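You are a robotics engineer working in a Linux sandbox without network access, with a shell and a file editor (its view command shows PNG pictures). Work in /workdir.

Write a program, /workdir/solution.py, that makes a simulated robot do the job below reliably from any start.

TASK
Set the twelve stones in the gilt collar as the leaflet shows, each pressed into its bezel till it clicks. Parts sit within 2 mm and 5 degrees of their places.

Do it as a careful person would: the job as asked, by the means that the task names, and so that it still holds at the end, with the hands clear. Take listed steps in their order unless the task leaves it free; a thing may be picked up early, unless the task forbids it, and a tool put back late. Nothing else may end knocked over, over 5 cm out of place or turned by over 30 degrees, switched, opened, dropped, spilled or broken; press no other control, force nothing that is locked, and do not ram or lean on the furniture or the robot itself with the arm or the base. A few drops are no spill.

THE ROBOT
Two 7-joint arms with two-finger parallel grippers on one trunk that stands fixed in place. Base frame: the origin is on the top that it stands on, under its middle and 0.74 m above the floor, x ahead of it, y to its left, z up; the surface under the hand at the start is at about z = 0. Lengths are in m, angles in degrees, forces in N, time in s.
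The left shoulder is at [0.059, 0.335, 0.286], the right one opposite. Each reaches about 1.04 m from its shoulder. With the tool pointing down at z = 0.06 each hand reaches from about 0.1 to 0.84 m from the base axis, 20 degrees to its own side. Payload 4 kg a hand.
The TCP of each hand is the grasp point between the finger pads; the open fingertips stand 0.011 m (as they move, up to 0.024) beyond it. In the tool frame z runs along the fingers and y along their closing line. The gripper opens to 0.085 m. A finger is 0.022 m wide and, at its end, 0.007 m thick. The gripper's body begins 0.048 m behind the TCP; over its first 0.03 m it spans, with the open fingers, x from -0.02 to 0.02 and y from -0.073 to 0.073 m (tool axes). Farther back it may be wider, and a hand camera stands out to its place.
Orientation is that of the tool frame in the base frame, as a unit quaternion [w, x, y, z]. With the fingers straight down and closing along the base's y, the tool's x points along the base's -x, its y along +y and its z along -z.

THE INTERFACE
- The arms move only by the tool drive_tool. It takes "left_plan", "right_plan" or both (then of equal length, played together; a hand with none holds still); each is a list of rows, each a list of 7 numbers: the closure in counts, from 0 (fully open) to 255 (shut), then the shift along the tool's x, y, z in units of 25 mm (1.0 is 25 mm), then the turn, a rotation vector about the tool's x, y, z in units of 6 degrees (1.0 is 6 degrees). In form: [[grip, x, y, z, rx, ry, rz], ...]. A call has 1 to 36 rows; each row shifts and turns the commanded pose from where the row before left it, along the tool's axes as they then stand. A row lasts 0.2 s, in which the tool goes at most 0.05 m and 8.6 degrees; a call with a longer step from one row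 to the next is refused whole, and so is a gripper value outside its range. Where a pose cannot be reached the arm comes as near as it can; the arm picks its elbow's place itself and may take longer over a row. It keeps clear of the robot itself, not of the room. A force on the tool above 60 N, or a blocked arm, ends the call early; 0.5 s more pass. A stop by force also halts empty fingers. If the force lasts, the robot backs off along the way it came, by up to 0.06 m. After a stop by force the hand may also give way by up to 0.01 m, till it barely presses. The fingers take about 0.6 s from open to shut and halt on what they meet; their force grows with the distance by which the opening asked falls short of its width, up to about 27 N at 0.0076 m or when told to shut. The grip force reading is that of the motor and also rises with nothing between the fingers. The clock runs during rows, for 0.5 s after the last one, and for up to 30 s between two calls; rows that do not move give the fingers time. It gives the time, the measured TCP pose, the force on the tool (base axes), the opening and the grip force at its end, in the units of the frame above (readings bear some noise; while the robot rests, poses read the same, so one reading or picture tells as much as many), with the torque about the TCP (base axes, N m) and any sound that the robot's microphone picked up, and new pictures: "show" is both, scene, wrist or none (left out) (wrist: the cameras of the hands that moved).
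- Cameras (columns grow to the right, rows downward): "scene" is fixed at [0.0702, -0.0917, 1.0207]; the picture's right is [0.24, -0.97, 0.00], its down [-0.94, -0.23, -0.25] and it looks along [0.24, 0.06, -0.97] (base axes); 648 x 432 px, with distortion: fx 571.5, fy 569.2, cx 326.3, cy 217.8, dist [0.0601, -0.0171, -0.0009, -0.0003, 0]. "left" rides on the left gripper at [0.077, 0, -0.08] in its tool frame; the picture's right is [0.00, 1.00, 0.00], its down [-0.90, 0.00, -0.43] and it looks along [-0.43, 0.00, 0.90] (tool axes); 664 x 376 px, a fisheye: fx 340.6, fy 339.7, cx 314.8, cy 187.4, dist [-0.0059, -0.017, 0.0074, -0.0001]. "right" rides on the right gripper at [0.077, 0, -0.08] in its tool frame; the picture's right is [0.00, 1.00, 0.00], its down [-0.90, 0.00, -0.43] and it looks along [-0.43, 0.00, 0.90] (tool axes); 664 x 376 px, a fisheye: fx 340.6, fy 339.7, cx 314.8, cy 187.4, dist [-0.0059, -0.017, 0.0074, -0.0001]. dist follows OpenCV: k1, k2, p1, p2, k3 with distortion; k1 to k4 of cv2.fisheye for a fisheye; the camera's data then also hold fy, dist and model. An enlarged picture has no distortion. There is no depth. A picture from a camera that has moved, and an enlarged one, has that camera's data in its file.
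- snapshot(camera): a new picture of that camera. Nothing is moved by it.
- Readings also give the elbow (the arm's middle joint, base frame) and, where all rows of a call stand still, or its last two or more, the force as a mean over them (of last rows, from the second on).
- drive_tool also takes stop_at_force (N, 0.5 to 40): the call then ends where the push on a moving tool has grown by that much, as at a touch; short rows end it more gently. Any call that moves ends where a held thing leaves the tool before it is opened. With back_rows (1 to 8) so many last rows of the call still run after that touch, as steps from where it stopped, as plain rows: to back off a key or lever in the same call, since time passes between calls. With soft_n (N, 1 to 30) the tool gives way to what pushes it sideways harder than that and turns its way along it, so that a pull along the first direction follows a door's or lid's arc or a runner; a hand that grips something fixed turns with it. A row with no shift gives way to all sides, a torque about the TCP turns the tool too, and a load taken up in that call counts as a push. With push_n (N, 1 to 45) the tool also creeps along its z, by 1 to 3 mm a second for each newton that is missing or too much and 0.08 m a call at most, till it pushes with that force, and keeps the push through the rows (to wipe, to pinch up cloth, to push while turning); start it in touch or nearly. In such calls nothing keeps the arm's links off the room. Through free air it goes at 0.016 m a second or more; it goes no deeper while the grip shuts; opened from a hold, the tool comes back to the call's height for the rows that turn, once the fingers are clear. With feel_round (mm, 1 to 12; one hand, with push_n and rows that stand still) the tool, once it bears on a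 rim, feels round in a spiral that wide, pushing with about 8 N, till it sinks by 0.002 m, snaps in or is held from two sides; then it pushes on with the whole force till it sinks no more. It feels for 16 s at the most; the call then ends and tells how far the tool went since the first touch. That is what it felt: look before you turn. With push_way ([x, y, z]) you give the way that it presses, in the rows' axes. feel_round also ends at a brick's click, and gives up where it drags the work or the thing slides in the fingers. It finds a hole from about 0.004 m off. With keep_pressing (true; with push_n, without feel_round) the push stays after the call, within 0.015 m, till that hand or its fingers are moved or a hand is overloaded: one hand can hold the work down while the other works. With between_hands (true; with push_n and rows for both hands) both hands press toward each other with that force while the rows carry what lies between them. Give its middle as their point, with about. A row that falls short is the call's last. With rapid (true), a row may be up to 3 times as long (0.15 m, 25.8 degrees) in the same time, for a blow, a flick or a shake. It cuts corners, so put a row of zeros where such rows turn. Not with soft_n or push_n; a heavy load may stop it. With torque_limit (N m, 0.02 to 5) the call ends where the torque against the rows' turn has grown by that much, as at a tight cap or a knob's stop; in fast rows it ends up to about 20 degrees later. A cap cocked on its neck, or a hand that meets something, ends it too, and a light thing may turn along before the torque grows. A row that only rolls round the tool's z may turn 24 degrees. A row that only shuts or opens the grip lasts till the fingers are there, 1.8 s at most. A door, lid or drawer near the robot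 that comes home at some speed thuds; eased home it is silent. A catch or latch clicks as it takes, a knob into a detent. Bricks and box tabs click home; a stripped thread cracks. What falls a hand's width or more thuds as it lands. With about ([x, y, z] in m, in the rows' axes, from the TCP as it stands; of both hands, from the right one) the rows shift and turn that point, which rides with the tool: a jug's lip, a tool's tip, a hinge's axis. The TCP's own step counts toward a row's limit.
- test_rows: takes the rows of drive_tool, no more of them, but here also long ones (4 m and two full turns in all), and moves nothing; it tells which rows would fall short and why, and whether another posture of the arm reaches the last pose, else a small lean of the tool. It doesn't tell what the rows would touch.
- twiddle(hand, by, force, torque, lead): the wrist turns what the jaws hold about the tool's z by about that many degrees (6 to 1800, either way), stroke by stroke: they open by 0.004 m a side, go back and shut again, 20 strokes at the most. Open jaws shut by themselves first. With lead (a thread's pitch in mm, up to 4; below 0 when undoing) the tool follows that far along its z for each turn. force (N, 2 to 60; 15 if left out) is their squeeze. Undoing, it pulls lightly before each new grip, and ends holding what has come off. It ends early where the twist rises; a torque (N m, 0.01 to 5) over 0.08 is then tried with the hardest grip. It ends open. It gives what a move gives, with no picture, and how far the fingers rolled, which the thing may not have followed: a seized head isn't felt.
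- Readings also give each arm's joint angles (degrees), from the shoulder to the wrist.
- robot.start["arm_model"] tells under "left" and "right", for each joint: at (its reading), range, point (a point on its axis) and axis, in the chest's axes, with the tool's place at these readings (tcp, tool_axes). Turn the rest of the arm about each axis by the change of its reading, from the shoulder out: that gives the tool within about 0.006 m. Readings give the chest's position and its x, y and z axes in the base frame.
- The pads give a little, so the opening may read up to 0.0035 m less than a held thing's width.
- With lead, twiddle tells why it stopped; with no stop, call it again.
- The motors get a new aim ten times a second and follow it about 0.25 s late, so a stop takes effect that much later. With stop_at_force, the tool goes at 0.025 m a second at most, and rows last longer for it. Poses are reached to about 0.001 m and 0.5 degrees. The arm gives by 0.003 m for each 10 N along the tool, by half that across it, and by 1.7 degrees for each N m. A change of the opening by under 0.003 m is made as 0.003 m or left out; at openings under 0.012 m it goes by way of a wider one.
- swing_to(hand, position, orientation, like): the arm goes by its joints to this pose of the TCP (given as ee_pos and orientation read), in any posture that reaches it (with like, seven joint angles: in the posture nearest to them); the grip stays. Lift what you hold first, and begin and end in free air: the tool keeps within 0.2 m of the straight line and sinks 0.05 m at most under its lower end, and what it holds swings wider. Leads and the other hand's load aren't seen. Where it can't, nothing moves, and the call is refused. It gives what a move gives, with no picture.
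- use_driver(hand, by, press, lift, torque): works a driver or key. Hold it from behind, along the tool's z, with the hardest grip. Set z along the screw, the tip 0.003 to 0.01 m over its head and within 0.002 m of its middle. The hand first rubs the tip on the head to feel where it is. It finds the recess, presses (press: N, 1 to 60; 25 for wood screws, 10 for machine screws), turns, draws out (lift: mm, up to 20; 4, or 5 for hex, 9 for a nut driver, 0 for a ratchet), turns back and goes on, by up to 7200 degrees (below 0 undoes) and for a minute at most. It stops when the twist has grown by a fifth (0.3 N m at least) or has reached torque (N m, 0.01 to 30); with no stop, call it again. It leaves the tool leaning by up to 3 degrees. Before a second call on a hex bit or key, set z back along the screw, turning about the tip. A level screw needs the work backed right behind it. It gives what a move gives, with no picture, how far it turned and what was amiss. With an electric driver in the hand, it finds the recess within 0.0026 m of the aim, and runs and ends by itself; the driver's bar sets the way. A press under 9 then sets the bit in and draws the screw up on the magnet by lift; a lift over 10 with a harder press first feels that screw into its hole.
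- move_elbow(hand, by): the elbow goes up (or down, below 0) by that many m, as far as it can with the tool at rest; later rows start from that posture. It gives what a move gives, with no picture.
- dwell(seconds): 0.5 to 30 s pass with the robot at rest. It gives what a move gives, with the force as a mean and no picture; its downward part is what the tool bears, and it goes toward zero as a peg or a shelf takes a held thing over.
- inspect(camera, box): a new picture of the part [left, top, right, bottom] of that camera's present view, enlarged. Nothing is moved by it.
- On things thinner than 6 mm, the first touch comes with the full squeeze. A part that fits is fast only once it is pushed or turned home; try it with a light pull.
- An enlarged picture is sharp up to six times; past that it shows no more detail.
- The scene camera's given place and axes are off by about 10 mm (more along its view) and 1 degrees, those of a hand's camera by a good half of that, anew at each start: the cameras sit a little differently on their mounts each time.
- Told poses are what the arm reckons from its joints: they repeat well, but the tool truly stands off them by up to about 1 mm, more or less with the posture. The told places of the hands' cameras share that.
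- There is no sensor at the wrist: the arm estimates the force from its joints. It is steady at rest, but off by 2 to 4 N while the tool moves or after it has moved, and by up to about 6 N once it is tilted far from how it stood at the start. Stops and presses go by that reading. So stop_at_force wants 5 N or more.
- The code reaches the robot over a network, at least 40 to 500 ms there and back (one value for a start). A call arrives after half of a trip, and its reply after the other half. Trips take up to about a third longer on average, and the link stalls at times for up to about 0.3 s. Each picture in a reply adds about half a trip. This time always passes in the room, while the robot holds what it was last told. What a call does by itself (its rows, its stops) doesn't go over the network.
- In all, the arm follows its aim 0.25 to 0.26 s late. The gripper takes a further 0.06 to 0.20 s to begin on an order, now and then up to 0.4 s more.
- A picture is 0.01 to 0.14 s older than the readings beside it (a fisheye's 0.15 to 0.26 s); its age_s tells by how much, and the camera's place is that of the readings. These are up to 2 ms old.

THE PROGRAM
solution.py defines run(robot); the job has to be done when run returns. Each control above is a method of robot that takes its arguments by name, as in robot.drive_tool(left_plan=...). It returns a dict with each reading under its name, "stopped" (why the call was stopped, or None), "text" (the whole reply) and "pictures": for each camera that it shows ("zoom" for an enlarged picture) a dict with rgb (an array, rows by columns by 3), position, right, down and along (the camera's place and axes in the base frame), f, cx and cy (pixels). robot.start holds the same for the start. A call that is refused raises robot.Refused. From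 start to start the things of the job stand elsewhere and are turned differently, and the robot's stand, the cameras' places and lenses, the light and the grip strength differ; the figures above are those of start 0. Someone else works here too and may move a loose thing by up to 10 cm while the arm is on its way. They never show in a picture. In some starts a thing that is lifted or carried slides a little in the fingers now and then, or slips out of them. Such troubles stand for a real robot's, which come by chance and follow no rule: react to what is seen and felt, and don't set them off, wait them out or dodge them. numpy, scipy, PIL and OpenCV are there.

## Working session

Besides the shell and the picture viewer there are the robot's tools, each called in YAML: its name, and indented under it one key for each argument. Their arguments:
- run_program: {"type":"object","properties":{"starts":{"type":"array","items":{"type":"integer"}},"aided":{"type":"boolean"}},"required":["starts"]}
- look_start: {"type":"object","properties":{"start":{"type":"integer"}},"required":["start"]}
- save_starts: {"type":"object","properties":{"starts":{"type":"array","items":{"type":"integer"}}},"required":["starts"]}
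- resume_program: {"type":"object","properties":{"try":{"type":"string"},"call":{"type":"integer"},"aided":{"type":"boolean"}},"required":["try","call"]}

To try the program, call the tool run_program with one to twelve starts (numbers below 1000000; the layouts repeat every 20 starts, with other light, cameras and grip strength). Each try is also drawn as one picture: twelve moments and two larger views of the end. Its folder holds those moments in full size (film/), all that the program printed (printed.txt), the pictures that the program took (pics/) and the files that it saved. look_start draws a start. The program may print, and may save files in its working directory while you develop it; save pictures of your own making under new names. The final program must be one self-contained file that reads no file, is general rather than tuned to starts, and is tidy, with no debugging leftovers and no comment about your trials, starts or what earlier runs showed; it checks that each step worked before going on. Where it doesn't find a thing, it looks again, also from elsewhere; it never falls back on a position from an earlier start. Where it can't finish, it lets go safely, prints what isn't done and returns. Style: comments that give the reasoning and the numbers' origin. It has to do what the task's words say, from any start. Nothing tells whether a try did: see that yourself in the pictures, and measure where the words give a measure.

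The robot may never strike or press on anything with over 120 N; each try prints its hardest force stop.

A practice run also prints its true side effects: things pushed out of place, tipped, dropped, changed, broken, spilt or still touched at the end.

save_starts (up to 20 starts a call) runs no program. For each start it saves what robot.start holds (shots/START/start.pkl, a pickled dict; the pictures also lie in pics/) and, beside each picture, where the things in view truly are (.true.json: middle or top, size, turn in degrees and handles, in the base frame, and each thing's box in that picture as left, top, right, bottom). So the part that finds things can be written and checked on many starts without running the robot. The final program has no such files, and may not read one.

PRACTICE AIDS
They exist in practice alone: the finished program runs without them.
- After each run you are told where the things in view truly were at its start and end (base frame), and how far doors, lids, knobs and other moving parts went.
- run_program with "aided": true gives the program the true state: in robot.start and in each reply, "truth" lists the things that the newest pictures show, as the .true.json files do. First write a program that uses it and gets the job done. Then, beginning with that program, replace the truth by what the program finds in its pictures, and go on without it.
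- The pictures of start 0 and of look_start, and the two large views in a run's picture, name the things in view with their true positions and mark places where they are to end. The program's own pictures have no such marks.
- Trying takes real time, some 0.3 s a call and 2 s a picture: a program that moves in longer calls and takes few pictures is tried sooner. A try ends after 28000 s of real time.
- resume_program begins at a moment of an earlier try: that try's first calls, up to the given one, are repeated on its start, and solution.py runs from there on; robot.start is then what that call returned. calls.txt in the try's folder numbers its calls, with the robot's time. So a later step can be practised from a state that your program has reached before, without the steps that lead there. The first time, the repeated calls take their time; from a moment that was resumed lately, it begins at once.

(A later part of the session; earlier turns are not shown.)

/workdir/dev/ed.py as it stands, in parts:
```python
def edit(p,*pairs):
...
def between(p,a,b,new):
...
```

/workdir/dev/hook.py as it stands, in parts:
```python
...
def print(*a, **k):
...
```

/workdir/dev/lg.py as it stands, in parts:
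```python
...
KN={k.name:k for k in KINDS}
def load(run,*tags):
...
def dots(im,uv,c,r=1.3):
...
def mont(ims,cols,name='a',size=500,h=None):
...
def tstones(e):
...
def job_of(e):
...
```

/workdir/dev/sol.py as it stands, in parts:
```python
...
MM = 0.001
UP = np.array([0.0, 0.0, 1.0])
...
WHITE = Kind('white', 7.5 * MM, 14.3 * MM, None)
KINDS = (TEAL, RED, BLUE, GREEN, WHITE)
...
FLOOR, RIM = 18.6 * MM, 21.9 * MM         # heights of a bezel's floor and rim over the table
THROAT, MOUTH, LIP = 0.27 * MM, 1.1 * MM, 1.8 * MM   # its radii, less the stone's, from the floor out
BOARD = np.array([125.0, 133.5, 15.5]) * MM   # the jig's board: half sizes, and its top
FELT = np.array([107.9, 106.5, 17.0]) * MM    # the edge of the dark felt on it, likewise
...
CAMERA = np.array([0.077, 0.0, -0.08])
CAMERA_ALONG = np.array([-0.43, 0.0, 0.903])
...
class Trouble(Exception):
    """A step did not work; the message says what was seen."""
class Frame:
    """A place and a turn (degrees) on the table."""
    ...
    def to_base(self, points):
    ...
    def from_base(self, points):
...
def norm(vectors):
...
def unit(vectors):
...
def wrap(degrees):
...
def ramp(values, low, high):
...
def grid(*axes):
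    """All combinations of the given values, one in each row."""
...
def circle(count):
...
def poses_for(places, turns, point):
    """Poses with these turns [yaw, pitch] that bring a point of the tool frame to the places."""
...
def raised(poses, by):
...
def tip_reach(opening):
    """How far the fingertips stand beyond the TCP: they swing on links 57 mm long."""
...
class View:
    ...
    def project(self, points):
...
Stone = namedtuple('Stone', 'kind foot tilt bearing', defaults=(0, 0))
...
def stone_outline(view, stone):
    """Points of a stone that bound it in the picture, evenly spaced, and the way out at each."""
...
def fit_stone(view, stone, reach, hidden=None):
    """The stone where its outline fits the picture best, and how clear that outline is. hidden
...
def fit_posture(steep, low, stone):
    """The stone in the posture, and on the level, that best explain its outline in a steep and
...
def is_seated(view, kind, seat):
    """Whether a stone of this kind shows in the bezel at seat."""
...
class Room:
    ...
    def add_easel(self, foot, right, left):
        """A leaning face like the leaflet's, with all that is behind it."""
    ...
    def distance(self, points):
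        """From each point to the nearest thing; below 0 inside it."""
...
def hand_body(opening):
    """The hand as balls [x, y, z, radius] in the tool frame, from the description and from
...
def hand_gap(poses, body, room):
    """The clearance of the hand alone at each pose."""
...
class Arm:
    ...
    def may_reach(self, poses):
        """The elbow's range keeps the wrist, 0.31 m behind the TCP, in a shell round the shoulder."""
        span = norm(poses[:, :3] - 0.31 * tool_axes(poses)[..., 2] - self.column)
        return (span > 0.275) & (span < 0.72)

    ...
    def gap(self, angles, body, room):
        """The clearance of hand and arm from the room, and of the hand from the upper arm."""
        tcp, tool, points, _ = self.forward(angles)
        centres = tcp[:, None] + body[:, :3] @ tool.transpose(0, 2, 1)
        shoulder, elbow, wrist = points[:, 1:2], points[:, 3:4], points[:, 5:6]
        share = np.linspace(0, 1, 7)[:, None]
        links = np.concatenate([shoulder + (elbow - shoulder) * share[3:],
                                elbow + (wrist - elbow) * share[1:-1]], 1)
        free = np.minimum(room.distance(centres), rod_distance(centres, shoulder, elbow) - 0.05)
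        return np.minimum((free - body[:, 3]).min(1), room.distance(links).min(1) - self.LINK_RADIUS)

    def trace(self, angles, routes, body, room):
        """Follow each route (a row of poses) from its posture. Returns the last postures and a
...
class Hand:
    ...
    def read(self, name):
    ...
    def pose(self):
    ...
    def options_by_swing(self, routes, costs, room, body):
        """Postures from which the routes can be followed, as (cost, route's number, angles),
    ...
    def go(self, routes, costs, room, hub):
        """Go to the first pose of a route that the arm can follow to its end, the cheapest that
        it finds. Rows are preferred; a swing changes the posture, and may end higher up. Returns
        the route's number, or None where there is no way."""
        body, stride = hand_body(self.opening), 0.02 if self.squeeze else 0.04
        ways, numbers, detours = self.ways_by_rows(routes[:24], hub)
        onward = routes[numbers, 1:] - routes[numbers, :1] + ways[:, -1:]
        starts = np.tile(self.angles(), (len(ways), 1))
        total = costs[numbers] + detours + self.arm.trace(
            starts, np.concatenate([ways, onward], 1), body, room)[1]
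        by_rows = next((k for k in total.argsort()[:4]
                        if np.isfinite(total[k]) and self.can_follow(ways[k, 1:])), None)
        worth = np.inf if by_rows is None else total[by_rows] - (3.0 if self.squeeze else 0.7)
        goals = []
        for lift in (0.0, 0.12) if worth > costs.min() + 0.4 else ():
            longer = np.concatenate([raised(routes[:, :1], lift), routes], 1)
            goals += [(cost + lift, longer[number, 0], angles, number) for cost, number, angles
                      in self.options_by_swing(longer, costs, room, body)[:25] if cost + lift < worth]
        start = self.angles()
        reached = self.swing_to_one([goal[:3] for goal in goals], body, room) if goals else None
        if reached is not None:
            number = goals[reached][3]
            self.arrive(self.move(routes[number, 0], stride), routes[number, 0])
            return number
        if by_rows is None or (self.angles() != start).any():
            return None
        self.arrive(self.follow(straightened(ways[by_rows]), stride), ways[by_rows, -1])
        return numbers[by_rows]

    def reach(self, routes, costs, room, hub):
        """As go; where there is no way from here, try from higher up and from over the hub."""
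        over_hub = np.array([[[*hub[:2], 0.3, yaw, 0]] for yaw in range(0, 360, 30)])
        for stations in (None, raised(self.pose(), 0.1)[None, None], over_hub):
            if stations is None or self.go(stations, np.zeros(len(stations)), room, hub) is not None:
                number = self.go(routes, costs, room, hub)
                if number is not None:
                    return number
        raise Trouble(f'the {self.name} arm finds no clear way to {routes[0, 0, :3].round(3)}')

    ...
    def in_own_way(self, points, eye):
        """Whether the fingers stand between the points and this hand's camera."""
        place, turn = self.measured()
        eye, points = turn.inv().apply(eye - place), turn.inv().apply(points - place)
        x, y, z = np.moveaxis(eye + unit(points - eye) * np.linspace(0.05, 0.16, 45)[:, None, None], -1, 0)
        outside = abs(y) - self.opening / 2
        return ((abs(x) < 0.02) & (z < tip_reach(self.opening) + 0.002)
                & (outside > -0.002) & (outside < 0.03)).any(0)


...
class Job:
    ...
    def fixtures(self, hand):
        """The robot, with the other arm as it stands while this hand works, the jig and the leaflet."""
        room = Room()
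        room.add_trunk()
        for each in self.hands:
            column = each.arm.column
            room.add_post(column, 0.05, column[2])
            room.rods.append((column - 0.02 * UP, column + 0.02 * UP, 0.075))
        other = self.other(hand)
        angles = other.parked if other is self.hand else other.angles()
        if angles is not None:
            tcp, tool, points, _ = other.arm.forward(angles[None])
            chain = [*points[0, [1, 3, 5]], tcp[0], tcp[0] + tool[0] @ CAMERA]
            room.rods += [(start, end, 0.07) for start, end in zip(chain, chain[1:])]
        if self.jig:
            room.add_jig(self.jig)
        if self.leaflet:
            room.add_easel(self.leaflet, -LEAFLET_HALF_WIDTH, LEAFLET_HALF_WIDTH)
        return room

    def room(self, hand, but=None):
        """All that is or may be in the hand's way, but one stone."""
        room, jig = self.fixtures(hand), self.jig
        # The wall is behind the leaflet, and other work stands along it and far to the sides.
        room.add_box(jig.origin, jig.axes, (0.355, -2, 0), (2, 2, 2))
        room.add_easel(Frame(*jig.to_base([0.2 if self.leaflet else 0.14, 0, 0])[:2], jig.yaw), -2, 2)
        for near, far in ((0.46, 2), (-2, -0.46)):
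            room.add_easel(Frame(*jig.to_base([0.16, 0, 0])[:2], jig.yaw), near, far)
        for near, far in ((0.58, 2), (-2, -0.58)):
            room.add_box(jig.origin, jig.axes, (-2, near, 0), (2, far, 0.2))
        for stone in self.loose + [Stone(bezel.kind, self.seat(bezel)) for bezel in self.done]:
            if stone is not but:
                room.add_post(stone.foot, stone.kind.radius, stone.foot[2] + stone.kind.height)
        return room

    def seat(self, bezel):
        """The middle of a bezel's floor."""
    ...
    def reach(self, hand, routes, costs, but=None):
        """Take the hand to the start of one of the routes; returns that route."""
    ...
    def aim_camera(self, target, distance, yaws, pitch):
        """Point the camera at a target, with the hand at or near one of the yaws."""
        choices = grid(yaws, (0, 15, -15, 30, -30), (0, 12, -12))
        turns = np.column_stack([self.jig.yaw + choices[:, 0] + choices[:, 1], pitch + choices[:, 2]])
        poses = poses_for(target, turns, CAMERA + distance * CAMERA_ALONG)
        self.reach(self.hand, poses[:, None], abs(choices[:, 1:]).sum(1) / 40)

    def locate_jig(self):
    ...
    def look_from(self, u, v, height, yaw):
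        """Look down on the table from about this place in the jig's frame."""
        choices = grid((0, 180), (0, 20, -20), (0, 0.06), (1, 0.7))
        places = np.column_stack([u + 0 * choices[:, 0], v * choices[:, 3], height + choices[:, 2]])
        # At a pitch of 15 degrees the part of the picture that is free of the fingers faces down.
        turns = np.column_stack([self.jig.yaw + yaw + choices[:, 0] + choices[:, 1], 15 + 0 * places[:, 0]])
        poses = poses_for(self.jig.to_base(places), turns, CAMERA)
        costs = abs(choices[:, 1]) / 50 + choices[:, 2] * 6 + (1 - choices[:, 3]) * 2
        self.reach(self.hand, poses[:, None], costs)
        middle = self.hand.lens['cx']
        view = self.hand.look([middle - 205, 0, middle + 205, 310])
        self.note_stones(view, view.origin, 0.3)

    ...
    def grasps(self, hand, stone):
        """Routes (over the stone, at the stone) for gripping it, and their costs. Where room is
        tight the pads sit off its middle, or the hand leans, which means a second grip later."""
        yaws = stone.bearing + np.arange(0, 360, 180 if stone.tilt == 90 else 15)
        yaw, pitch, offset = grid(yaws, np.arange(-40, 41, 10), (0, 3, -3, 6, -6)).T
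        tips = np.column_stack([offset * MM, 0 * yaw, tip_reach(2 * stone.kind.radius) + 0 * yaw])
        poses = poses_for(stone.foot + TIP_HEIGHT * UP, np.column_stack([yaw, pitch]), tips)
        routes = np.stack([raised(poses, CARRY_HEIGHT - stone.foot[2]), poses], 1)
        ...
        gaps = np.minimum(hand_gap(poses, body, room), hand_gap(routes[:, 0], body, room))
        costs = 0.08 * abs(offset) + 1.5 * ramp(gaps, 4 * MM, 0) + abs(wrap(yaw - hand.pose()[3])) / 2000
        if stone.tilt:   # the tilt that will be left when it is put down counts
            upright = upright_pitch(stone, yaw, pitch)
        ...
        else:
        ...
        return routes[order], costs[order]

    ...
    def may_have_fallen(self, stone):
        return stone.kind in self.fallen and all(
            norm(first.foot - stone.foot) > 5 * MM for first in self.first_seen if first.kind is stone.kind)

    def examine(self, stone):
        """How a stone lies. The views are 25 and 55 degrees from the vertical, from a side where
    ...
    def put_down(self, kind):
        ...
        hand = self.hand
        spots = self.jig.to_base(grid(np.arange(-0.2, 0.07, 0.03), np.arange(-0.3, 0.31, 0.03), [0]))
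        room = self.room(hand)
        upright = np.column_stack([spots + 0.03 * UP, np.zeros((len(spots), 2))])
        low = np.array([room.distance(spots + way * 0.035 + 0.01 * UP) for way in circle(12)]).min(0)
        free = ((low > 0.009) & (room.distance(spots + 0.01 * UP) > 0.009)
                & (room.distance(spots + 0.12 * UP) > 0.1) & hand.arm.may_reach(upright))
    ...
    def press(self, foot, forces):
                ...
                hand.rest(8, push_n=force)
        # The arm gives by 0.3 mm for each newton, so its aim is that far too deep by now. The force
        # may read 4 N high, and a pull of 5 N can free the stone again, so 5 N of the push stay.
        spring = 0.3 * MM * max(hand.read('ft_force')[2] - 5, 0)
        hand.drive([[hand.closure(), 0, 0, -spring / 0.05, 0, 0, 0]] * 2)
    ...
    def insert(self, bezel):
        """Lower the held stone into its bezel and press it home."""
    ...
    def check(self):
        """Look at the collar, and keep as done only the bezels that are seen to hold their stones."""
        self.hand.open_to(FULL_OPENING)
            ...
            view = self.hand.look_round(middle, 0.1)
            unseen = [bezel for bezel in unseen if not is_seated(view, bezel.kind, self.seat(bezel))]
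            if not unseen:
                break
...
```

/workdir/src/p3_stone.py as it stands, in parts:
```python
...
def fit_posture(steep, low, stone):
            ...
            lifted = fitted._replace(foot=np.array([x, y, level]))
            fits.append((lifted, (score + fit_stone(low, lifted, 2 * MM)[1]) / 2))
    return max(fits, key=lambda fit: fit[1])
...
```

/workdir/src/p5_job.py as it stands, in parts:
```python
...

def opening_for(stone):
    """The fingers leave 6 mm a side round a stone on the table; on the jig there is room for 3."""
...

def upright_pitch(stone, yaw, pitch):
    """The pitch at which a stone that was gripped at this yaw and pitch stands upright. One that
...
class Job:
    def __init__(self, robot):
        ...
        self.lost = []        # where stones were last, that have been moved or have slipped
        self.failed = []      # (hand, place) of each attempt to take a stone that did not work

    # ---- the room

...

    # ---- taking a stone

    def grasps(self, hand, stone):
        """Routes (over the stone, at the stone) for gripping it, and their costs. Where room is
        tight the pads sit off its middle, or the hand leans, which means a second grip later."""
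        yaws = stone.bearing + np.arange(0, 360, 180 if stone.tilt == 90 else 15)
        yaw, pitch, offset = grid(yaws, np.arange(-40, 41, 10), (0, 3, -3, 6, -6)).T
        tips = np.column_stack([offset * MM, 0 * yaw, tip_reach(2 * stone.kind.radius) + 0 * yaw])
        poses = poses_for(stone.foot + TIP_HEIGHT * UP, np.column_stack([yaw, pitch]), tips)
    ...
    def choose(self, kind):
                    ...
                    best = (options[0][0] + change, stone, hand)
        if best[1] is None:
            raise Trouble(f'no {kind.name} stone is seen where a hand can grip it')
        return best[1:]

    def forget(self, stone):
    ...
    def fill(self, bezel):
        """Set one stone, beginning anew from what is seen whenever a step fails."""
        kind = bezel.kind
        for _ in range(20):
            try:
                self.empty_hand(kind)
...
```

```bash
cd /workdir; tail -c +29001 src/p5_job.py; cat dev/build.py dev/hook.py dev/slip.py dev/lg.py dev/sum2.sh
```

```text
ind, self.seat(bezel))]
            if not unseen:
                break
        self.done = [bezel for bezel in self.done if bezel not in unseen]

    def let_go(self):
        """Leave a hand that could not put its stone down, or is still low, empty and clear."""
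        hand = self.hand
        if hand is None:
            return
        if self.held is not None:
            drop = self.height_of(self.held) + 3 * MM
            hand.move(raised(hand.pose(), -drop), stride=3 * MM, stop_at_force=6)
            hand.open_to(hand.opening + 5 * MM)
            self.held = None
        if hand.pose()[2] < 0.1:
            hand.rise(0.12 - hand.pose()[2])


def run(robot):
    job = Job(robot)
    try:
        job.work()
        job.check()
    except (Trouble, robot.Refused) as trouble:
        print(f'Stopped: {trouble}.')
    job.let_go()
    left = [bezel.kind.name for bezel in BEZELS if bezel not in job.done]
    print(f'Not set: {", ".join(left)}.' if left else 'All twelve stones are set.')
import sys,glob
src=''.join(open(f).read() for f in sorted(glob.glob('/workdir/src/p*.py')))
open('/workdir/dev/sol.py','w').write(src)
if len(sys.argv)>1:
    open('/workdir/solution.py','w').write(src+''.join('\n\n'+open('/workdir/dev/'+h).read() for h in sys.argv[1:] if h!='final'))
# ---- development only: logging
import pickle, sys, traceback
np.set_printoptions(precision=4, suppress=True, linewidth=170)
LOG = []; JOB = []
import builtins
OUT = open('log.txt', 'w')
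def print(*a, **k):
    builtins.print(*a, file=OUT, flush=True)
    if isinstance(a[0], str) and a[0][:3] in ('Try', 'Sto', 'Not', 'All'): builtins.print(*a)
class Proxy:
    def __init__(s, r): s.r = r; s.start = r.start; s.Refused = r.Refused; s.truth = r.start.get('truth'); s.n = 0
    def __getattr__(s, name):
        def call(**k):
            fr = [f.name for f in traceback.extract_stack()[:-1] if f.name not in ('call', 'drive', 'follow', 'run', '_run', 'work', '<module>', 'look', 'look_round')][-3:]
            s.n += 1
            try: rep = getattr(s.r, name)(**k)
            except s.Refused as e: print(s.n, 'REFUSED', name, fr, e); raise
            if 'truth' in rep:
                s.truth = rep['truth']
                for t in s.truth or []:
                    if t.get('tilt', 0) > 4 and name in ('inspect', 'snapshot'): print('   TILTED', t)
            if name in ('drive_tool', 'swing_to'):
                h = k.get('hand') or ('left' if 'left_plan' in k else 'right')
                o = {a: b for a, b in k.items() if a in ('push_n', 'stop_at_force', 'feel_round')}
                print(s.n, '%.0f' % rep['time_s'], '/'.join(fr), h[0], 'swing' if name == 'swing_to' else len(k[h + '_plan']), o or '', np.array(rep[h + '_ee_pos']), 'F', rep[h + '_ft_force'], 'w', rep[h + '_width'], rep[h + '_finger_force'],
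                      'q', np.round(rep[h + '_joint angles']).astype(int).tolist(), 'STOP ' + rep['stopped'] if rep['stopped'] else '', 'HEARD %s' % rep['heard'] if rep.get('heard') else '', flush=True)
                if 'feel_round' in k: print('    ', [l for l in rep['text'].split('\n') if 'fe' in l[:12] or 'touch' in l])
            elif name == 'test_rows' and 'short' in rep['text']: print(s.n, 'TEST', rep['text'][:300])
            return rep
        return call
_look = Hand.look
def look(s, box=None):
    v = _look(s, box); j = JOB[0]
    fr = [f.name for f in traceback.extract_stack()[:-1] if f.name != 'look_round'][-1]
    pic = dict(v.picture); pic['rgb'] = cv2.imencode('.png', pic['rgb'])[1]
    p, R = s.measured()
    LOG.append(dict(n=s.robot.n, tag=fr, hand=s.name, pic=pic, mount=s.mount.copy(), p=p, R=R.as_matrix(), opening=s.opening, held=j.held, jig=j.jig.values if j.jig else None,
                    leaflet=j.leaflet.values if j.leaflet else None, truth=s.robot.truth, done=len(j.done), loose=[(t.kind.name, t.foot) for t in j.loose],
                    q={h.name: h.angles() for h in j.hands}))
    return v
Hand.look = look
def spy(owner, name, show):
    f = owner[name] if isinstance(owner, dict) else getattr(owner, name)
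    def g(*a, **k):
        r = f(*a, **k); print('   >', name, show(r, *a)); return r
    owner.__setitem__(name, g) if isinstance(owner, dict) else setattr(owner, name, g)
G = globals()
spy(G, 'fit_mount', lambda r, *a: (r[0] * 1000, r[1].values, r[2]))
spy(G, 'find_leaflet', lambda r, *a: (r[0].values, r[1]))
spy(G, 'measure_felt', lambda r, *a: r and r[0].mean())
spy(G, 'fit_bezel', lambda r, *a: ((r[0] - a[2])[:2] * 1000, round(r[1], 2), 'held', JOB[0].held * 1000))
spy(Job, 'stones_in', lambda r, *a: [(t.kind.name, (t.foot * 1000).round().astype(int).tolist()) for t in r])
spy(Job, 'choose', lambda r, *a: (r[0].kind.name, r[0].foot, r[1].name))
spy(Job, 'height_of', lambda r, *a: round((r - FLOOR) * 1000, 2))
spy(G, 'is_seated', lambda r, *a: r)
_run = run
_init = Job.__init__
def init(s, robot): _init(s, robot); JOB.append(s)
Job.__init__ = init
def run(robot):
    try: _run(Proxy(robot))
    finally: pickle.dump((LOG, {k: v for k, v in robot.start.items()}), open('log.pkl', 'wb'))
# ---- development only: make stones slip out on the way
RNG = np.random.default_rng(); ARM = [False]; P_SLIP = 0.4
_drive = Hand.drive
def drive(s, rows, **o):
    if ARM[0] and s.squeeze and len(rows) >= 4 and not o and abs(rows[0][3]) < 0.5:
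        ARM[0] = False
        i = int(RNG.integers(max(0, len(rows) - 6), len(rows))) if RNG.random() < .5 else int(RNG.integers(0, len(rows)))
        s.squeeze = False; s.opening += .005
        rows = [list(r) for r in rows[:i + 2]]
        for r in rows[max(0, i - 1):]: r[0] = s.closure()
        _drive(s, rows); s.squeeze = True; s.opening -= .005
        _drive(s, [[255, 0, 0, 0, 0, 0, 0]]); print('SLIP', s.read('ee_pos'))
        s.reading = dict(s.reading, stopped='the held thing left the tool')
        return s.reading['stopped']
    return _drive(s, rows, **o)
Hand.drive = drive
_carry = Job.carry_to; SLIPPED = set()
def carry_to(s, b):
    ARM[0] = b not in SLIPPED and RNG.random() < P_SLIP
    if ARM[0]: SLIPPED.add(b)
    try: _carry(s, b)
    finally: ARM[0] = False
Job.carry_to = carry_to
def _near(j, st):
    T = [t for t in j.robot.truth or [] if t['name'].startswith(st.kind.name + ' stone')]
    t = min(T, key=lambda t: norm(np.array(t['centre'][:2]) - st.foot[:2]), default=None)
    return t and (t['tilt'], t['foot_top_z'], ((np.array(t['centre'][:2]) - st.foot[:2]) * 1000).round(1).tolist())
spy(G, 'fit_posture', lambda r, *a: (r[0].kind.name, (JOB[0].jig.from_base(r[0].foot) * 1000).round().astype(int).tolist(), r[0].tilt, r[0].bearing, round(r[1], 2), 'TRUE', _near(JOB[0], r[0])))
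_put = Job.put_down
def put_down(s, kind):
    print('   > put_down', 'gripped', round(s.hand.pose()[4]), 'righting', round(s.righting)); _put(s, kind)
Job.put_down = put_down
import sys,pickle,glob; sys.path.insert(0,'/workdir/dev')
from sol import *
np.set_printoptions(precision=3,suppress=True,linewidth=170)
KN={k.name:k for k in KINDS}
def load(run,*tags):
    r,_,n=str(run).partition('.'); f=glob.glob(f'/workdir/runs/{int(r):03d}_start{n or "*"}/log.pkl')[0]; L,st=pickle.load(open(f,'rb')); out=[]
    for e in L:
        if tags and e['tag'] not in tags: continue
        e['pic']=dict(e['pic'],rgb=cv2.imdecode(e['pic']['rgb'],1)); e['view']=View(e['pic'],e['mount']); e['J']=Frame(*e['jig']) if e['jig'] is not None else None; e['run']=run; e['start']=st
        out.append(e)
    return out
def dots(im,uv,c,r=1.3):
    for u,v in uv:
        if abs(u)<5000 and abs(v)<5000: cv2.circle(im,(int(u*16),int(v*16)),int(r*16),c,-1,cv2.LINE_AA,4)
def text(im,s,y=22,sc=.7):
    cv2.putText(im,s,(4,y),0,sc,(0,0,0),4); cv2.putText(im,s,(4,y),0,sc,(255,255,0),1)
def mont(ims,cols,name='a',size=500,h=None):
    h=h or size
    ims=[cv2.resize(i,(size,h),interpolation=cv2.INTER_AREA) for i in ims]
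    while len(ims)%cols: ims.append(ims[0]*0)
    cv2.imwrite(f'/workdir/tmp/{name}.png',np.vstack([np.hstack(ims[i:i+cols]) for i in range(0,len(ims),cols)])[:,:,::-1])
def tstones(e):
    return [(Stone(KN[t['name'].split()[0]],np.array([*t['centre'][:2],t['foot_top_z'][0]])),t) for t in e['truth'] or [] if t['name'].endswith(' stone')]
class FR:
    def __init__(s,st): s.start=st
def job_of(e):
    j=Job(FR(e['start'])); j.jig=e['J']; j.leaflet=Frame(*e['leaflet']) if e['leaflet'] is not None else None; j.done=BEZELS[:e['done']]
    for h in j.hands:
        h.reading=dict(h.reading); h.reading[h.name+'_joint angles']=np.degrees(e['q'][h.name])
        if h.name==e['hand']:
            j.hand=h; h.mount=e['mount']; h.opening=e['opening']; h.reading[h.name+'_ee_pos']=e['p']; h.reading[h.name+'_orientation']=np.roll(Rotation.from_matrix(e['R']).as_quat(),1)
    j.held=e['held']
    return j
#!/bin/bash
# short summary: only the unusual
for d in /workdir/runs/$1_start*; do f=$d/log.txt; echo "== $(basename $d) $(tail -1 $f) snaps $(grep -c 'HEARD.*snap' $f) domes $(grep -c 'press_on_dome/move.*stop_at' $f) feel $(grep -c "feel_round" $f) touch: $(grep -A1 "insert/move.*stop_at" $f | grep height_of | awk '$3<1.1||$3>2.2{printf "%s ",$3}')"; grep -nE "Trying|TILTED|REFUSED|TEST|Stopped|Traceback|Error|thud|leaves|left the|pop" $f | cut -c1-${2:-160} | head -8; done
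```

```bash
cd /workdir; cat dev/ed.py; cat > tmp/e2.py <<'EOF'
import sys; sys.path.insert(0,'/workdir/dev')
from lg import *
E=load('18.57')
e=[x for x in E if x['tag']=='examine'][-1]
j=job_of(e)
print(e['done'],e['loose'])
T=[(s,t) for s,t in tstones(e) if s.kind is WHITE]
for s,t in T: print(j.jig.from_base(s.foot)*1000,t['tilt'])
cv2.imwrite('/workdir/tmp/a.png',e['pic']['rgb'][:,:,::-1])
EOF
python3 tmp/e2.py; tail -30 runs/018_start57/log.txt | cut -c1-200
```

```text
def edit(p,*pairs):
    p='/workdir/src/'+p if '/' not in p else p
    s=open(p).read()
    for a,b in pairs:
        assert s.count(a)==1,(p,a,s.count(a)); s=s.replace(a,b)
    open(p,'w').write(s)
def between(p,a,b,new):
    p='/workdir/src/'+p if '/' not in p else p
    s=open(p).read(); i=s.index(a); j=s.index(b,i+1) if b else len(s)
    open(p,'w').write(s[:i]+new+s[j:])
11 [('white', array([0.208, 0.015, 0.019]))]
[-93.722  -0.916  19.   ] 0
[-85.768  39.093  19.   ] 0
[-77.696 -22.898  19.   ] 0
[-83.675 -40.905  19.   ] 0
[-60.637 -73.878  19.   ] 0
409 773 reach/reach/go l 7  [0.2709 0.058  0.1624] F [-1.3, -1.4, 0.3] w 0.0851 0.0 q [21, 27, -31, 108, 2, 59, 129]  
   > stones_in []
412 781 reach/reach/go l 11  [ 0.3876 -0.1616  0.2517] F [0.5, -1.4, -1.5] w 0.0851 0.1 q [42, 53, -28, 39, 9, 99, 120]  
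   > stones_in [('white', [207, 17, 19])]
   > choose ('white', array([0.2068, 0.0172, 0.0186]), 'left')
415 791 reach/reach/go l 12  [0.2023 0.0202 0.1096] F [-0.1, -1.9, -0.1] w 0.0851 0.0 q [40, 26, -33, 122, 23, 38, 121]  
   > stones_in [('white', [208, 15, 19])]
418 797 reach/reach/go l 15  [ 0.1833 -0.0266  0.0951] F [-1.0, 0.0, 0.3] w 0.0847 0.0 q [86, 42, 2, 96, 17, 68, 26]  
   > fit_posture ('white', [-76, -24, 19], 0, 0, 0.71, 'TRUE', (0, [0.019, 0.033], [-1.7, 1.6]))
420 802 pick/open_to/rest l 1  [ 0.1834 -0.0269  0.0951] F [-1.0, -0.3, 0.0] w 0.0213 0.1 q [86, 42, 2, 96, 17, 68, 26]  
Trying again: there is no room to grip the white stone.
Trying again: no white stone is seen where a hand can grip it.
Trying again: no white stone is seen where a hand can grip it.
Trying again: no white stone is seen where a hand can grip it.
Trying again: no white stone is seen where a hand can grip it.
Trying again: no white stone is seen where a hand can grip it.
Trying again: no white stone is seen where a hand can grip it.
Trying again: no white stone is seen where a hand can grip it.
Trying again: no white stone is seen where a hand can grip it.
Trying again: no white stone is seen where a hand can grip it.
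Trying again: no white stone is seen where a hand can grip it.
Trying again: no white stone is seen where a hand can grip it.
Trying again: no white stone is seen where a hand can grip it.
Trying again: no white stone is seen where a hand can grip it.
Trying again: no white stone is seen where a hand can grip it.
Trying again: no white stone is seen where a hand can grip it.
Trying again: no white stone is seen where a hand can grip it.
Stopped: a white stone could not be set.
421 812 let_go/rise/move l 2  [ 0.183  -0.0269  0.119 ] F [0.0, -0.9, -0.7] w 0.0213 0.0 q [86, 40, 2, 95, 17, 71, 27]  
Not set: white.
```

View /workdir/tmp/a.png

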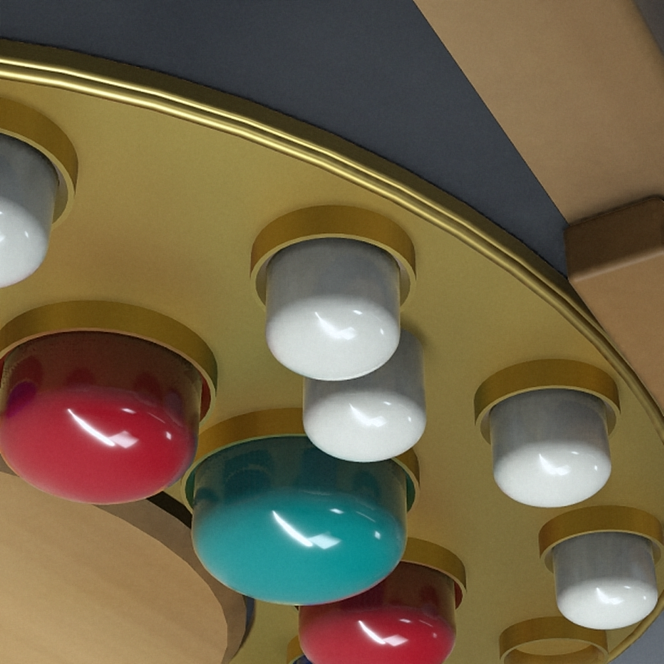

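```bash
cd /workdir; cat >> tmp/e2.py <<'EOF'
for uv in ((-76,-24),(-77.7,-22.9)):
  stone=Stone(WHITE,j.jig.to_base([uv[0]*MM,uv[1]*MM,FLOOR])); j.loose=[stone]
  hand=j.hand
  for op in (6,4,3):
   for th in (4.7,7):
    yaw,pitch,offset=grid(np.arange(0,360,5),np.arange(-40,41,10),(0,3,-3,6,-6,8,-8)).T
    tips = np.column_stack([offset * MM, 0 * yaw, tip_reach(2 * stone.kind.radius) + 0 * yaw])
    poses = poses_for(stone.foot + th*MM * UP, np.column_stack([yaw, pitch]), tips)
    g=hand_gap(poses,hand_body(.015+op*MM),j.room(hand,stone))
    k=g.argmax(); m=(pitch==0)&(abs(offset)<=6)
    print(uv,op,th,round(g[k]*1000,2),yaw[k],pitch[k],offset[k],round(g[m].max()*1000,2))
EOF
python3 tmp/e2.py | tail -12
```

```text
(-76, -24) 6 4.7 -0.2 250.0 40.0 -6.0 -0.48
(-76, -24) 6 7 -0.03 70.0 -20.0 0.0 -0.44
(-76, -24) 4 4.7 0.74 70.0 -40.0 6.0 0.49
(-76, -24) 4 7 0.85 245.0 40.0 -3.0 0.5
(-76, -24) 3 4.7 1.14 60.0 -40.0 6.0 0.98
(-76, -24) 3 7 1.3 65.0 -40.0 3.0 0.98
(-77.7, -22.9) 6 4.7 1.35 70.0 0.0 -8.0 1.13
(-77.7, -22.9) 6 7 1.63 70.0 -20.0 -6.0 1.14
(-77.7, -22.9) 4 4.7 1.34 250.0 0.0 3.0 1.34
(-77.7, -22.9) 4 7 1.57 250.0 -30.0 8.0 1.55
(-77.7, -22.9) 3 4.7 1.21 50.0 0.0 3.0 1.21
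(-77.7, -22.9) 3 7 1.65 70.0 30.0 -8.0 1.55
```

```bash
cd /workdir; cat > tmp/e3.py <<'EOF'
import sys; sys.path.insert(0,'/workdir/dev')
from lg import *
E=load('18.57')
e=[x for x in E if x['tag']=='look_again'][-1]
j=job_of(e)
ims=[]
for uv in ((-76,-24),(-78.2,-21.9)):
    im=e['pic']['rgb'].copy()
    s=Stone(WHITE,j.jig.to_base([uv[0]*MM,uv[1]*MM,FLOOR]))
    dots(im,e['view'].project(stone_outline(e['view'],s)[0]),(255,0,255))
    print(fit_stone(e['view'],s,.3*MM)[1])
    for b in j.done: dots(im,e['view'].project(stone_outline(e['view'],Stone(b.kind,j.seat(b)))[0]),(0,255,0),.8)
    ims.append(im)
mont(ims,2,size=664)
EOF
python3 tmp/e3.py
```

```text
0.8754711456078595
0.2971185578041292
```

View /workdir/tmp/a.png

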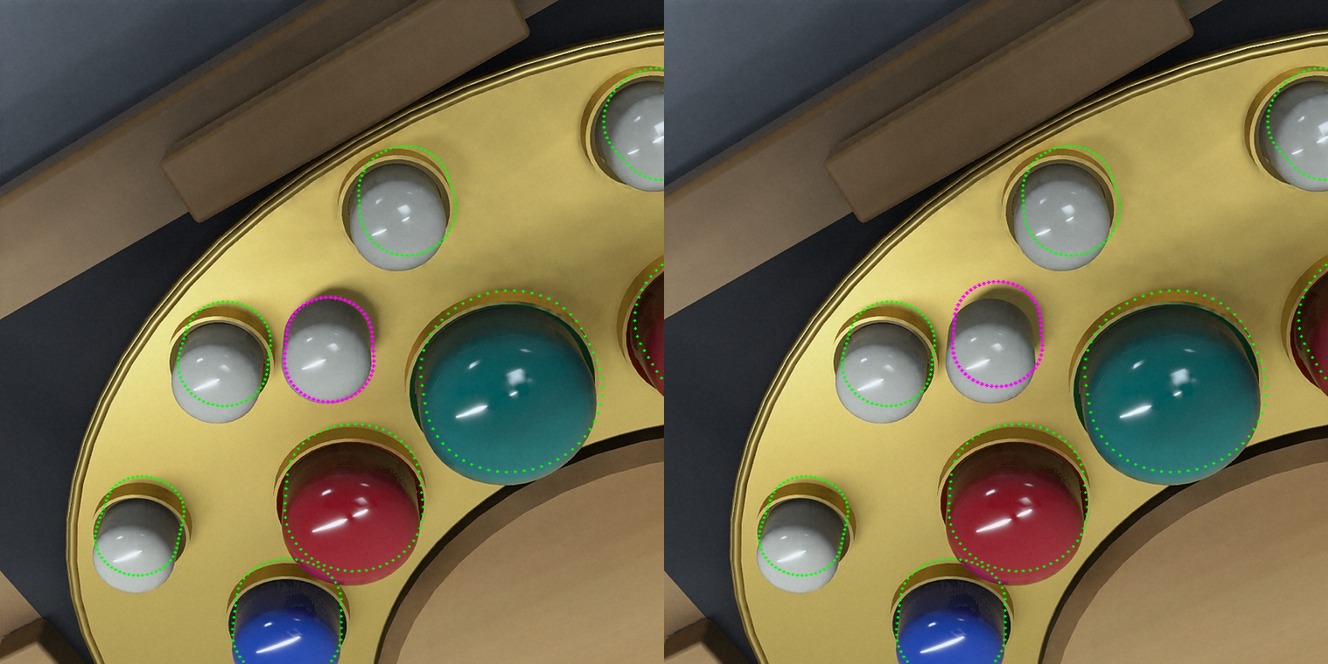

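```bash
cd /workdir; cp -r src src_bak3; cat > tmp/ed1.py <<'EOF'
import sys; sys.path.insert(0,'/workdir/dev')
from ed import *
edit('p3_stone.py',("fit_stone(low, lifted, 2 * MM)[1]","fit_stone(low, lifted, 4 * MM)[1]"))
between('p5_job.py','def opening_for(stone):','def upright_pitch','')
s=open('/workdir/src/p5_job.py').read().replace('opening_for(stone)','self.opening_for(stone)')
open('/workdir/src/p5_job.py','w').write(s)
edit('p5_job.py',
("""    # ---- taking a stone

""","""    # ---- taking a stone

    def opening_for(self, stone):
        \"\"\"The fingers leave 6 mm a side round a stone on the table, and 3 mm on the jig.\"\"\"
        play = 6 * MM if stone.foot[2] > 0 else 12 * MM
        return 2 * stone.kind.radius + (play / 2 if self.cramped else play)

"""),
("""        self.failed = []      # (hand, place) of each attempt to take a stone that did not work
""","""        self.failed = []      # (hand, place) of each attempt to take a stone that did not work
        self.cramped = False  # whether the stone at hand has no room for the usual opening
"""),
("""        if best[1] is None:
            raise Trouble(f'no {kind.name} stone is seen where a hand can grip it')
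""","""        if best[1] is None:   # look at them anew, and make do with less room
            self.cramped = bool(stones)
            for stone in stones:
                self.forget(stone)
                self.lost.append(stone.foot)
            raise Trouble(f'no {kind.name} stone is seen where a hand can grip it')
"""),
("""        kind = bezel.kind
        for _ in range(20):
""","""        kind, self.cramped = bezel.kind, False
        for _ in range(20):
"""))
EOF
python3 tmp/ed1.py; python3 dev/build.py hook.py slip.py; awk 'length>100{print FILENAME":"FNR": "length}' src/*.py
```

```text
src/p1_head.py:44: 102
src/p4_arm.py:130: 102
src/p4_arm.py:153: 101
src/p4_arm.py:420: 102
src/p4_arm.py:436: 101
src/p4_arm.py:472: 107
src/p5_job.py:42: 104
src/p5_job.py:66: 102
src/p5_job.py:116: 102
src/p5_job.py:227: 108
src/p5_job.py:281: 105
src/p5_job.py:341: 108
src/p5_job.py:409: 101
src/p5_job.py:412: 101
src/p5_job.py:573: 102
src/p5_job.py:579: 101
```

```bash
cd /workdir; cat > tmp/ed2.py <<'EOF'
import sys; sys.path.insert(0,'/workdir/dev')
from ed import *
edit('p1_head.py',
("""THROAT, MOUTH, LIP = 0.27 * MM, 1.1 * MM, 1.8 * MM   # its radii, less the stone's, from the floor out
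""","""THROAT, MOUTH, LIP = 0.27 * MM, 1.1 * MM, 1.8 * MM   # its radii from the floor out, less a stone's
"""))
edit('p4_arm.py',
('''"""The elbow's range keeps the wrist, 0.31 m behind the TCP, in a shell round the shoulder."""''',
 '''"""The elbow's range keeps the wrist (0.31 m behind the TCP) this far from the shoulder."""'''),
("""        return np.minimum((free - body[:, 3]).min(1), room.distance(links).min(1) - self.LINK_RADIUS)
""","""        return np.minimum((free - body[:, 3]).min(1),
                          room.distance(links).min(1) - self.LINK_RADIUS)
"""),
("""            goals += [(cost + lift, longer[number, 0], angles, number) for cost, number, angles
                      in self.options_by_swing(longer, costs, room, body)[:25] if cost + lift < worth]
""","""            options = self.options_by_swing(longer, costs, room, body)[:25]
            goals += [(cost + lift, longer[number, 0], angles, number)
                      for cost, number, angles in options if cost + lift < worth]
"""),
("""        for stations in (None, raised(self.pose(), 0.1)[None, None], over_hub):
            if stations is None or self.go(stations, np.zeros(len(stations)), room, hub) is not None:
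""","""        for stops in (None, raised(self.pose(), 0.1)[None, None], over_hub):
            if stops is None or self.go(stops, np.zeros(len(stops)), room, hub) is not None:
"""),
("""        x, y, z = np.moveaxis(eye + unit(points - eye) * np.linspace(0.05, 0.16, 45)[:, None, None], -1, 0)
""","""        rays = eye + unit(points - eye) * np.linspace(0.05, 0.16, 45)[:, None, None]
        x, y, z = np.moveaxis(rays, -1, 0)
"""))
edit('p5_job.py',
('''"""The robot, with the other arm as it stands while this hand works, the jig and the leaflet."""''',
 '''"""The jig, the leaflet, and the robot with its other arm as it stands while this works."""'''),
("""        room.add_easel(Frame(*jig.to_base([0.2 if self.leaflet else 0.14, 0, 0])[:2], jig.yaw), -2, 2)
""","""        behind = 0.2 if self.leaflet else 0.14
        room.add_easel(Frame(*jig.to_base([behind, 0, 0])[:2], jig.yaw), -2, 2)
"""),
("""        choices = grid(yaws, (0, 15, -15, 30, -30), (0, 12, -12))
        turns = np.column_stack([self.jig.yaw + choices[:, 0] + choices[:, 1], pitch + choices[:, 2]])
        poses = poses_for(target, turns, CAMERA + distance * CAMERA_ALONG)
        self.reach(self.hand, poses[:, None], abs(choices[:, 1:]).sum(1) / 40)
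""","""        yaw, turn, lean = grid(yaws, (0, 15, -15, 30, -30), (0, 12, -12)).T
        turns = np.column_stack([self.jig.yaw + yaw + turn, pitch + lean])
        poses = poses_for(target, turns, CAMERA + distance * CAMERA_ALONG)
        self.reach(self.hand, poses[:, None], (abs(turn) + abs(lean)) / 40)
"""),
("""        choices = grid((0, 180), (0, 20, -20), (0, 0.06), (1, 0.7))
        places = np.column_stack([u + 0 * choices[:, 0], v * choices[:, 3], height + choices[:, 2]])
""","""        flip, turn, lift, share = grid((0, 180), (0, 20, -20), (0, 0.06), (1, 0.7)).T
        places = np.column_stack([np.full_like(lift, u), v * share, height + lift])
"""),
("""        turns = np.column_stack([self.jig.yaw + yaw + choices[:, 0] + choices[:, 1], 15 + 0 * places[:, 0]])
""","""        turns = np.column_stack([self.jig.yaw + yaw + flip + turn, np.full_like(turn, 15)])
"""),
("""        costs = abs(choices[:, 1]) / 50 + choices[:, 2] * 6 + (1 - choices[:, 3]) * 2
        self.reach(self.hand, poses[:, None], costs)
""","""        self.reach(self.hand, poses[:, None], abs(turn) / 50 + lift * 6 + (1 - share) * 2)
"""),
("""        costs = 0.08 * abs(offset) + 1.5 * ramp(gaps, 4 * MM, 0) + abs(wrap(yaw - hand.pose()[3])) / 2000
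""","""        costs = (0.08 * abs(offset) + 1.5 * ramp(gaps, 4 * MM, 0)
                 + abs(wrap(yaw - hand.pose()[3])) / 2000)
"""),
("""        return stone.kind in self.fallen and all(
            norm(first.foot - stone.foot) > 5 * MM for first in self.first_seen if first.kind is stone.kind)
""","""        return stone.kind in self.fallen and all(
            norm(first.foot - stone.foot) > 5 * MM
            for first in self.first_seen if first.kind is stone.kind)
"""),
("""        spots = self.jig.to_base(grid(np.arange(-0.2, 0.07, 0.03), np.arange(-0.3, 0.31, 0.03), [0]))
""","""        spots = self.jig.to_base(grid(np.r_[-0.2:0.07:0.03], np.r_[-0.3:0.31:0.03], [0]))
"""),
("""        low = np.array([room.distance(spots + way * 0.035 + 0.01 * UP) for way in circle(12)]).min(0)
""","""        low = room.distance(spots + 0.035 * circle(12)[:, None] + 0.01 * UP).min(0)
"""),
('''"""Look at the collar, and keep as done only the bezels that are seen to hold their stones."""''',
 '''"""Look at the collar, and keep as done only the bezels that show their stones."""'''),
("""            unseen = [bezel for bezel in unseen if not is_seated(view, bezel.kind, self.seat(bezel))]
""","""            unseen = [each for each in unseen if not is_seated(view, each.kind, self.seat(each))]
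"""),
("self.cramped = bool(stones)","self.cramped |= bool(stones)"),
("""        # The arm gives by 0.3 mm for each newton, so its aim is that far too deep by now. The force
        # may read 4 N high, and a pull of 5 N can free the stone again, so 5 N of the push stay.
""","""        # The arm gives by 0.3 mm for each newton, so its aim is that far too deep by now. The force
        # may read 4 N high, so 5 N of the push stay: the fingers must never pull on the stone.
"""))
EOF
python3 tmp/ed2.py; python3 dev/build.py hook.py slip.py; awk 'length>100{print FILENAME":"FNR": "length}' src/*.py; python3 -m pyflakes dev/sol.py 2>&1 | head; python3 -c "import sys; sys.path.insert(0,'dev'); import sol"; python3 tmp/e1.py 2>&1 | tail -3 | cut -c1-200
```

```text
python3.13: No module named pyflakes
    return _nx.concatenate(arrs, 0, dtype=dtype, casting=casting)
           ~~~~~~~~~~~~~~~^^^^^^^^^^^^^^^^^^^^^^^^^^^^^^^^^^^^^^^
ValueError: need at least one array to concatenate
```

```bash
cd /workdir; cat > tmp/e4.py <<'EOF'
import sys; sys.path.insert(0,'/workdir/dev')
from lg import *
ok=n=0
for r in (52,53,55,56,57,58):
    E=load(f'18.{r}')
    for a,b in zip(E,E[1:]):
        if b['tag']=='examine' and a['tag']=='look_again':
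            j=job_of(a); j.fallen=set(KINDS)
            mid=b['view'].origin+b['view'].axes[:,2]*0.19
            st=[Stone(KN[k],f) for k,f in b['loose']]
            s=min(st,key=lambda s:norm(b['view'].project(s.foot)-[b['pic']['rgb'].shape[1]/2]*2))
            f,sc=fit_posture(a['view'],b['view'],s)
            T=[t for x,t in tstones(b) if x.kind is s.kind]
            t=min(T,key=lambda t:norm(np.array(t['centre'][:2])-f.foot[:2]))
            good=abs(t['tilt']-f.tilt)<45 and abs(t['foot_top_z'][0]-f.foot[2])<.008
            n+=1; ok+=good
            if not good: print(r,b['n'],s.kind.name,f.tilt,f.foot[2],round(sc,2),t['tilt'],t['foot_top_z'])
print(ok,n)
EOF
python3 tmp/e4.py
```

```text
52 405 white 0 0.0 0.55 180 [0.0, 0.014]
64 65
```

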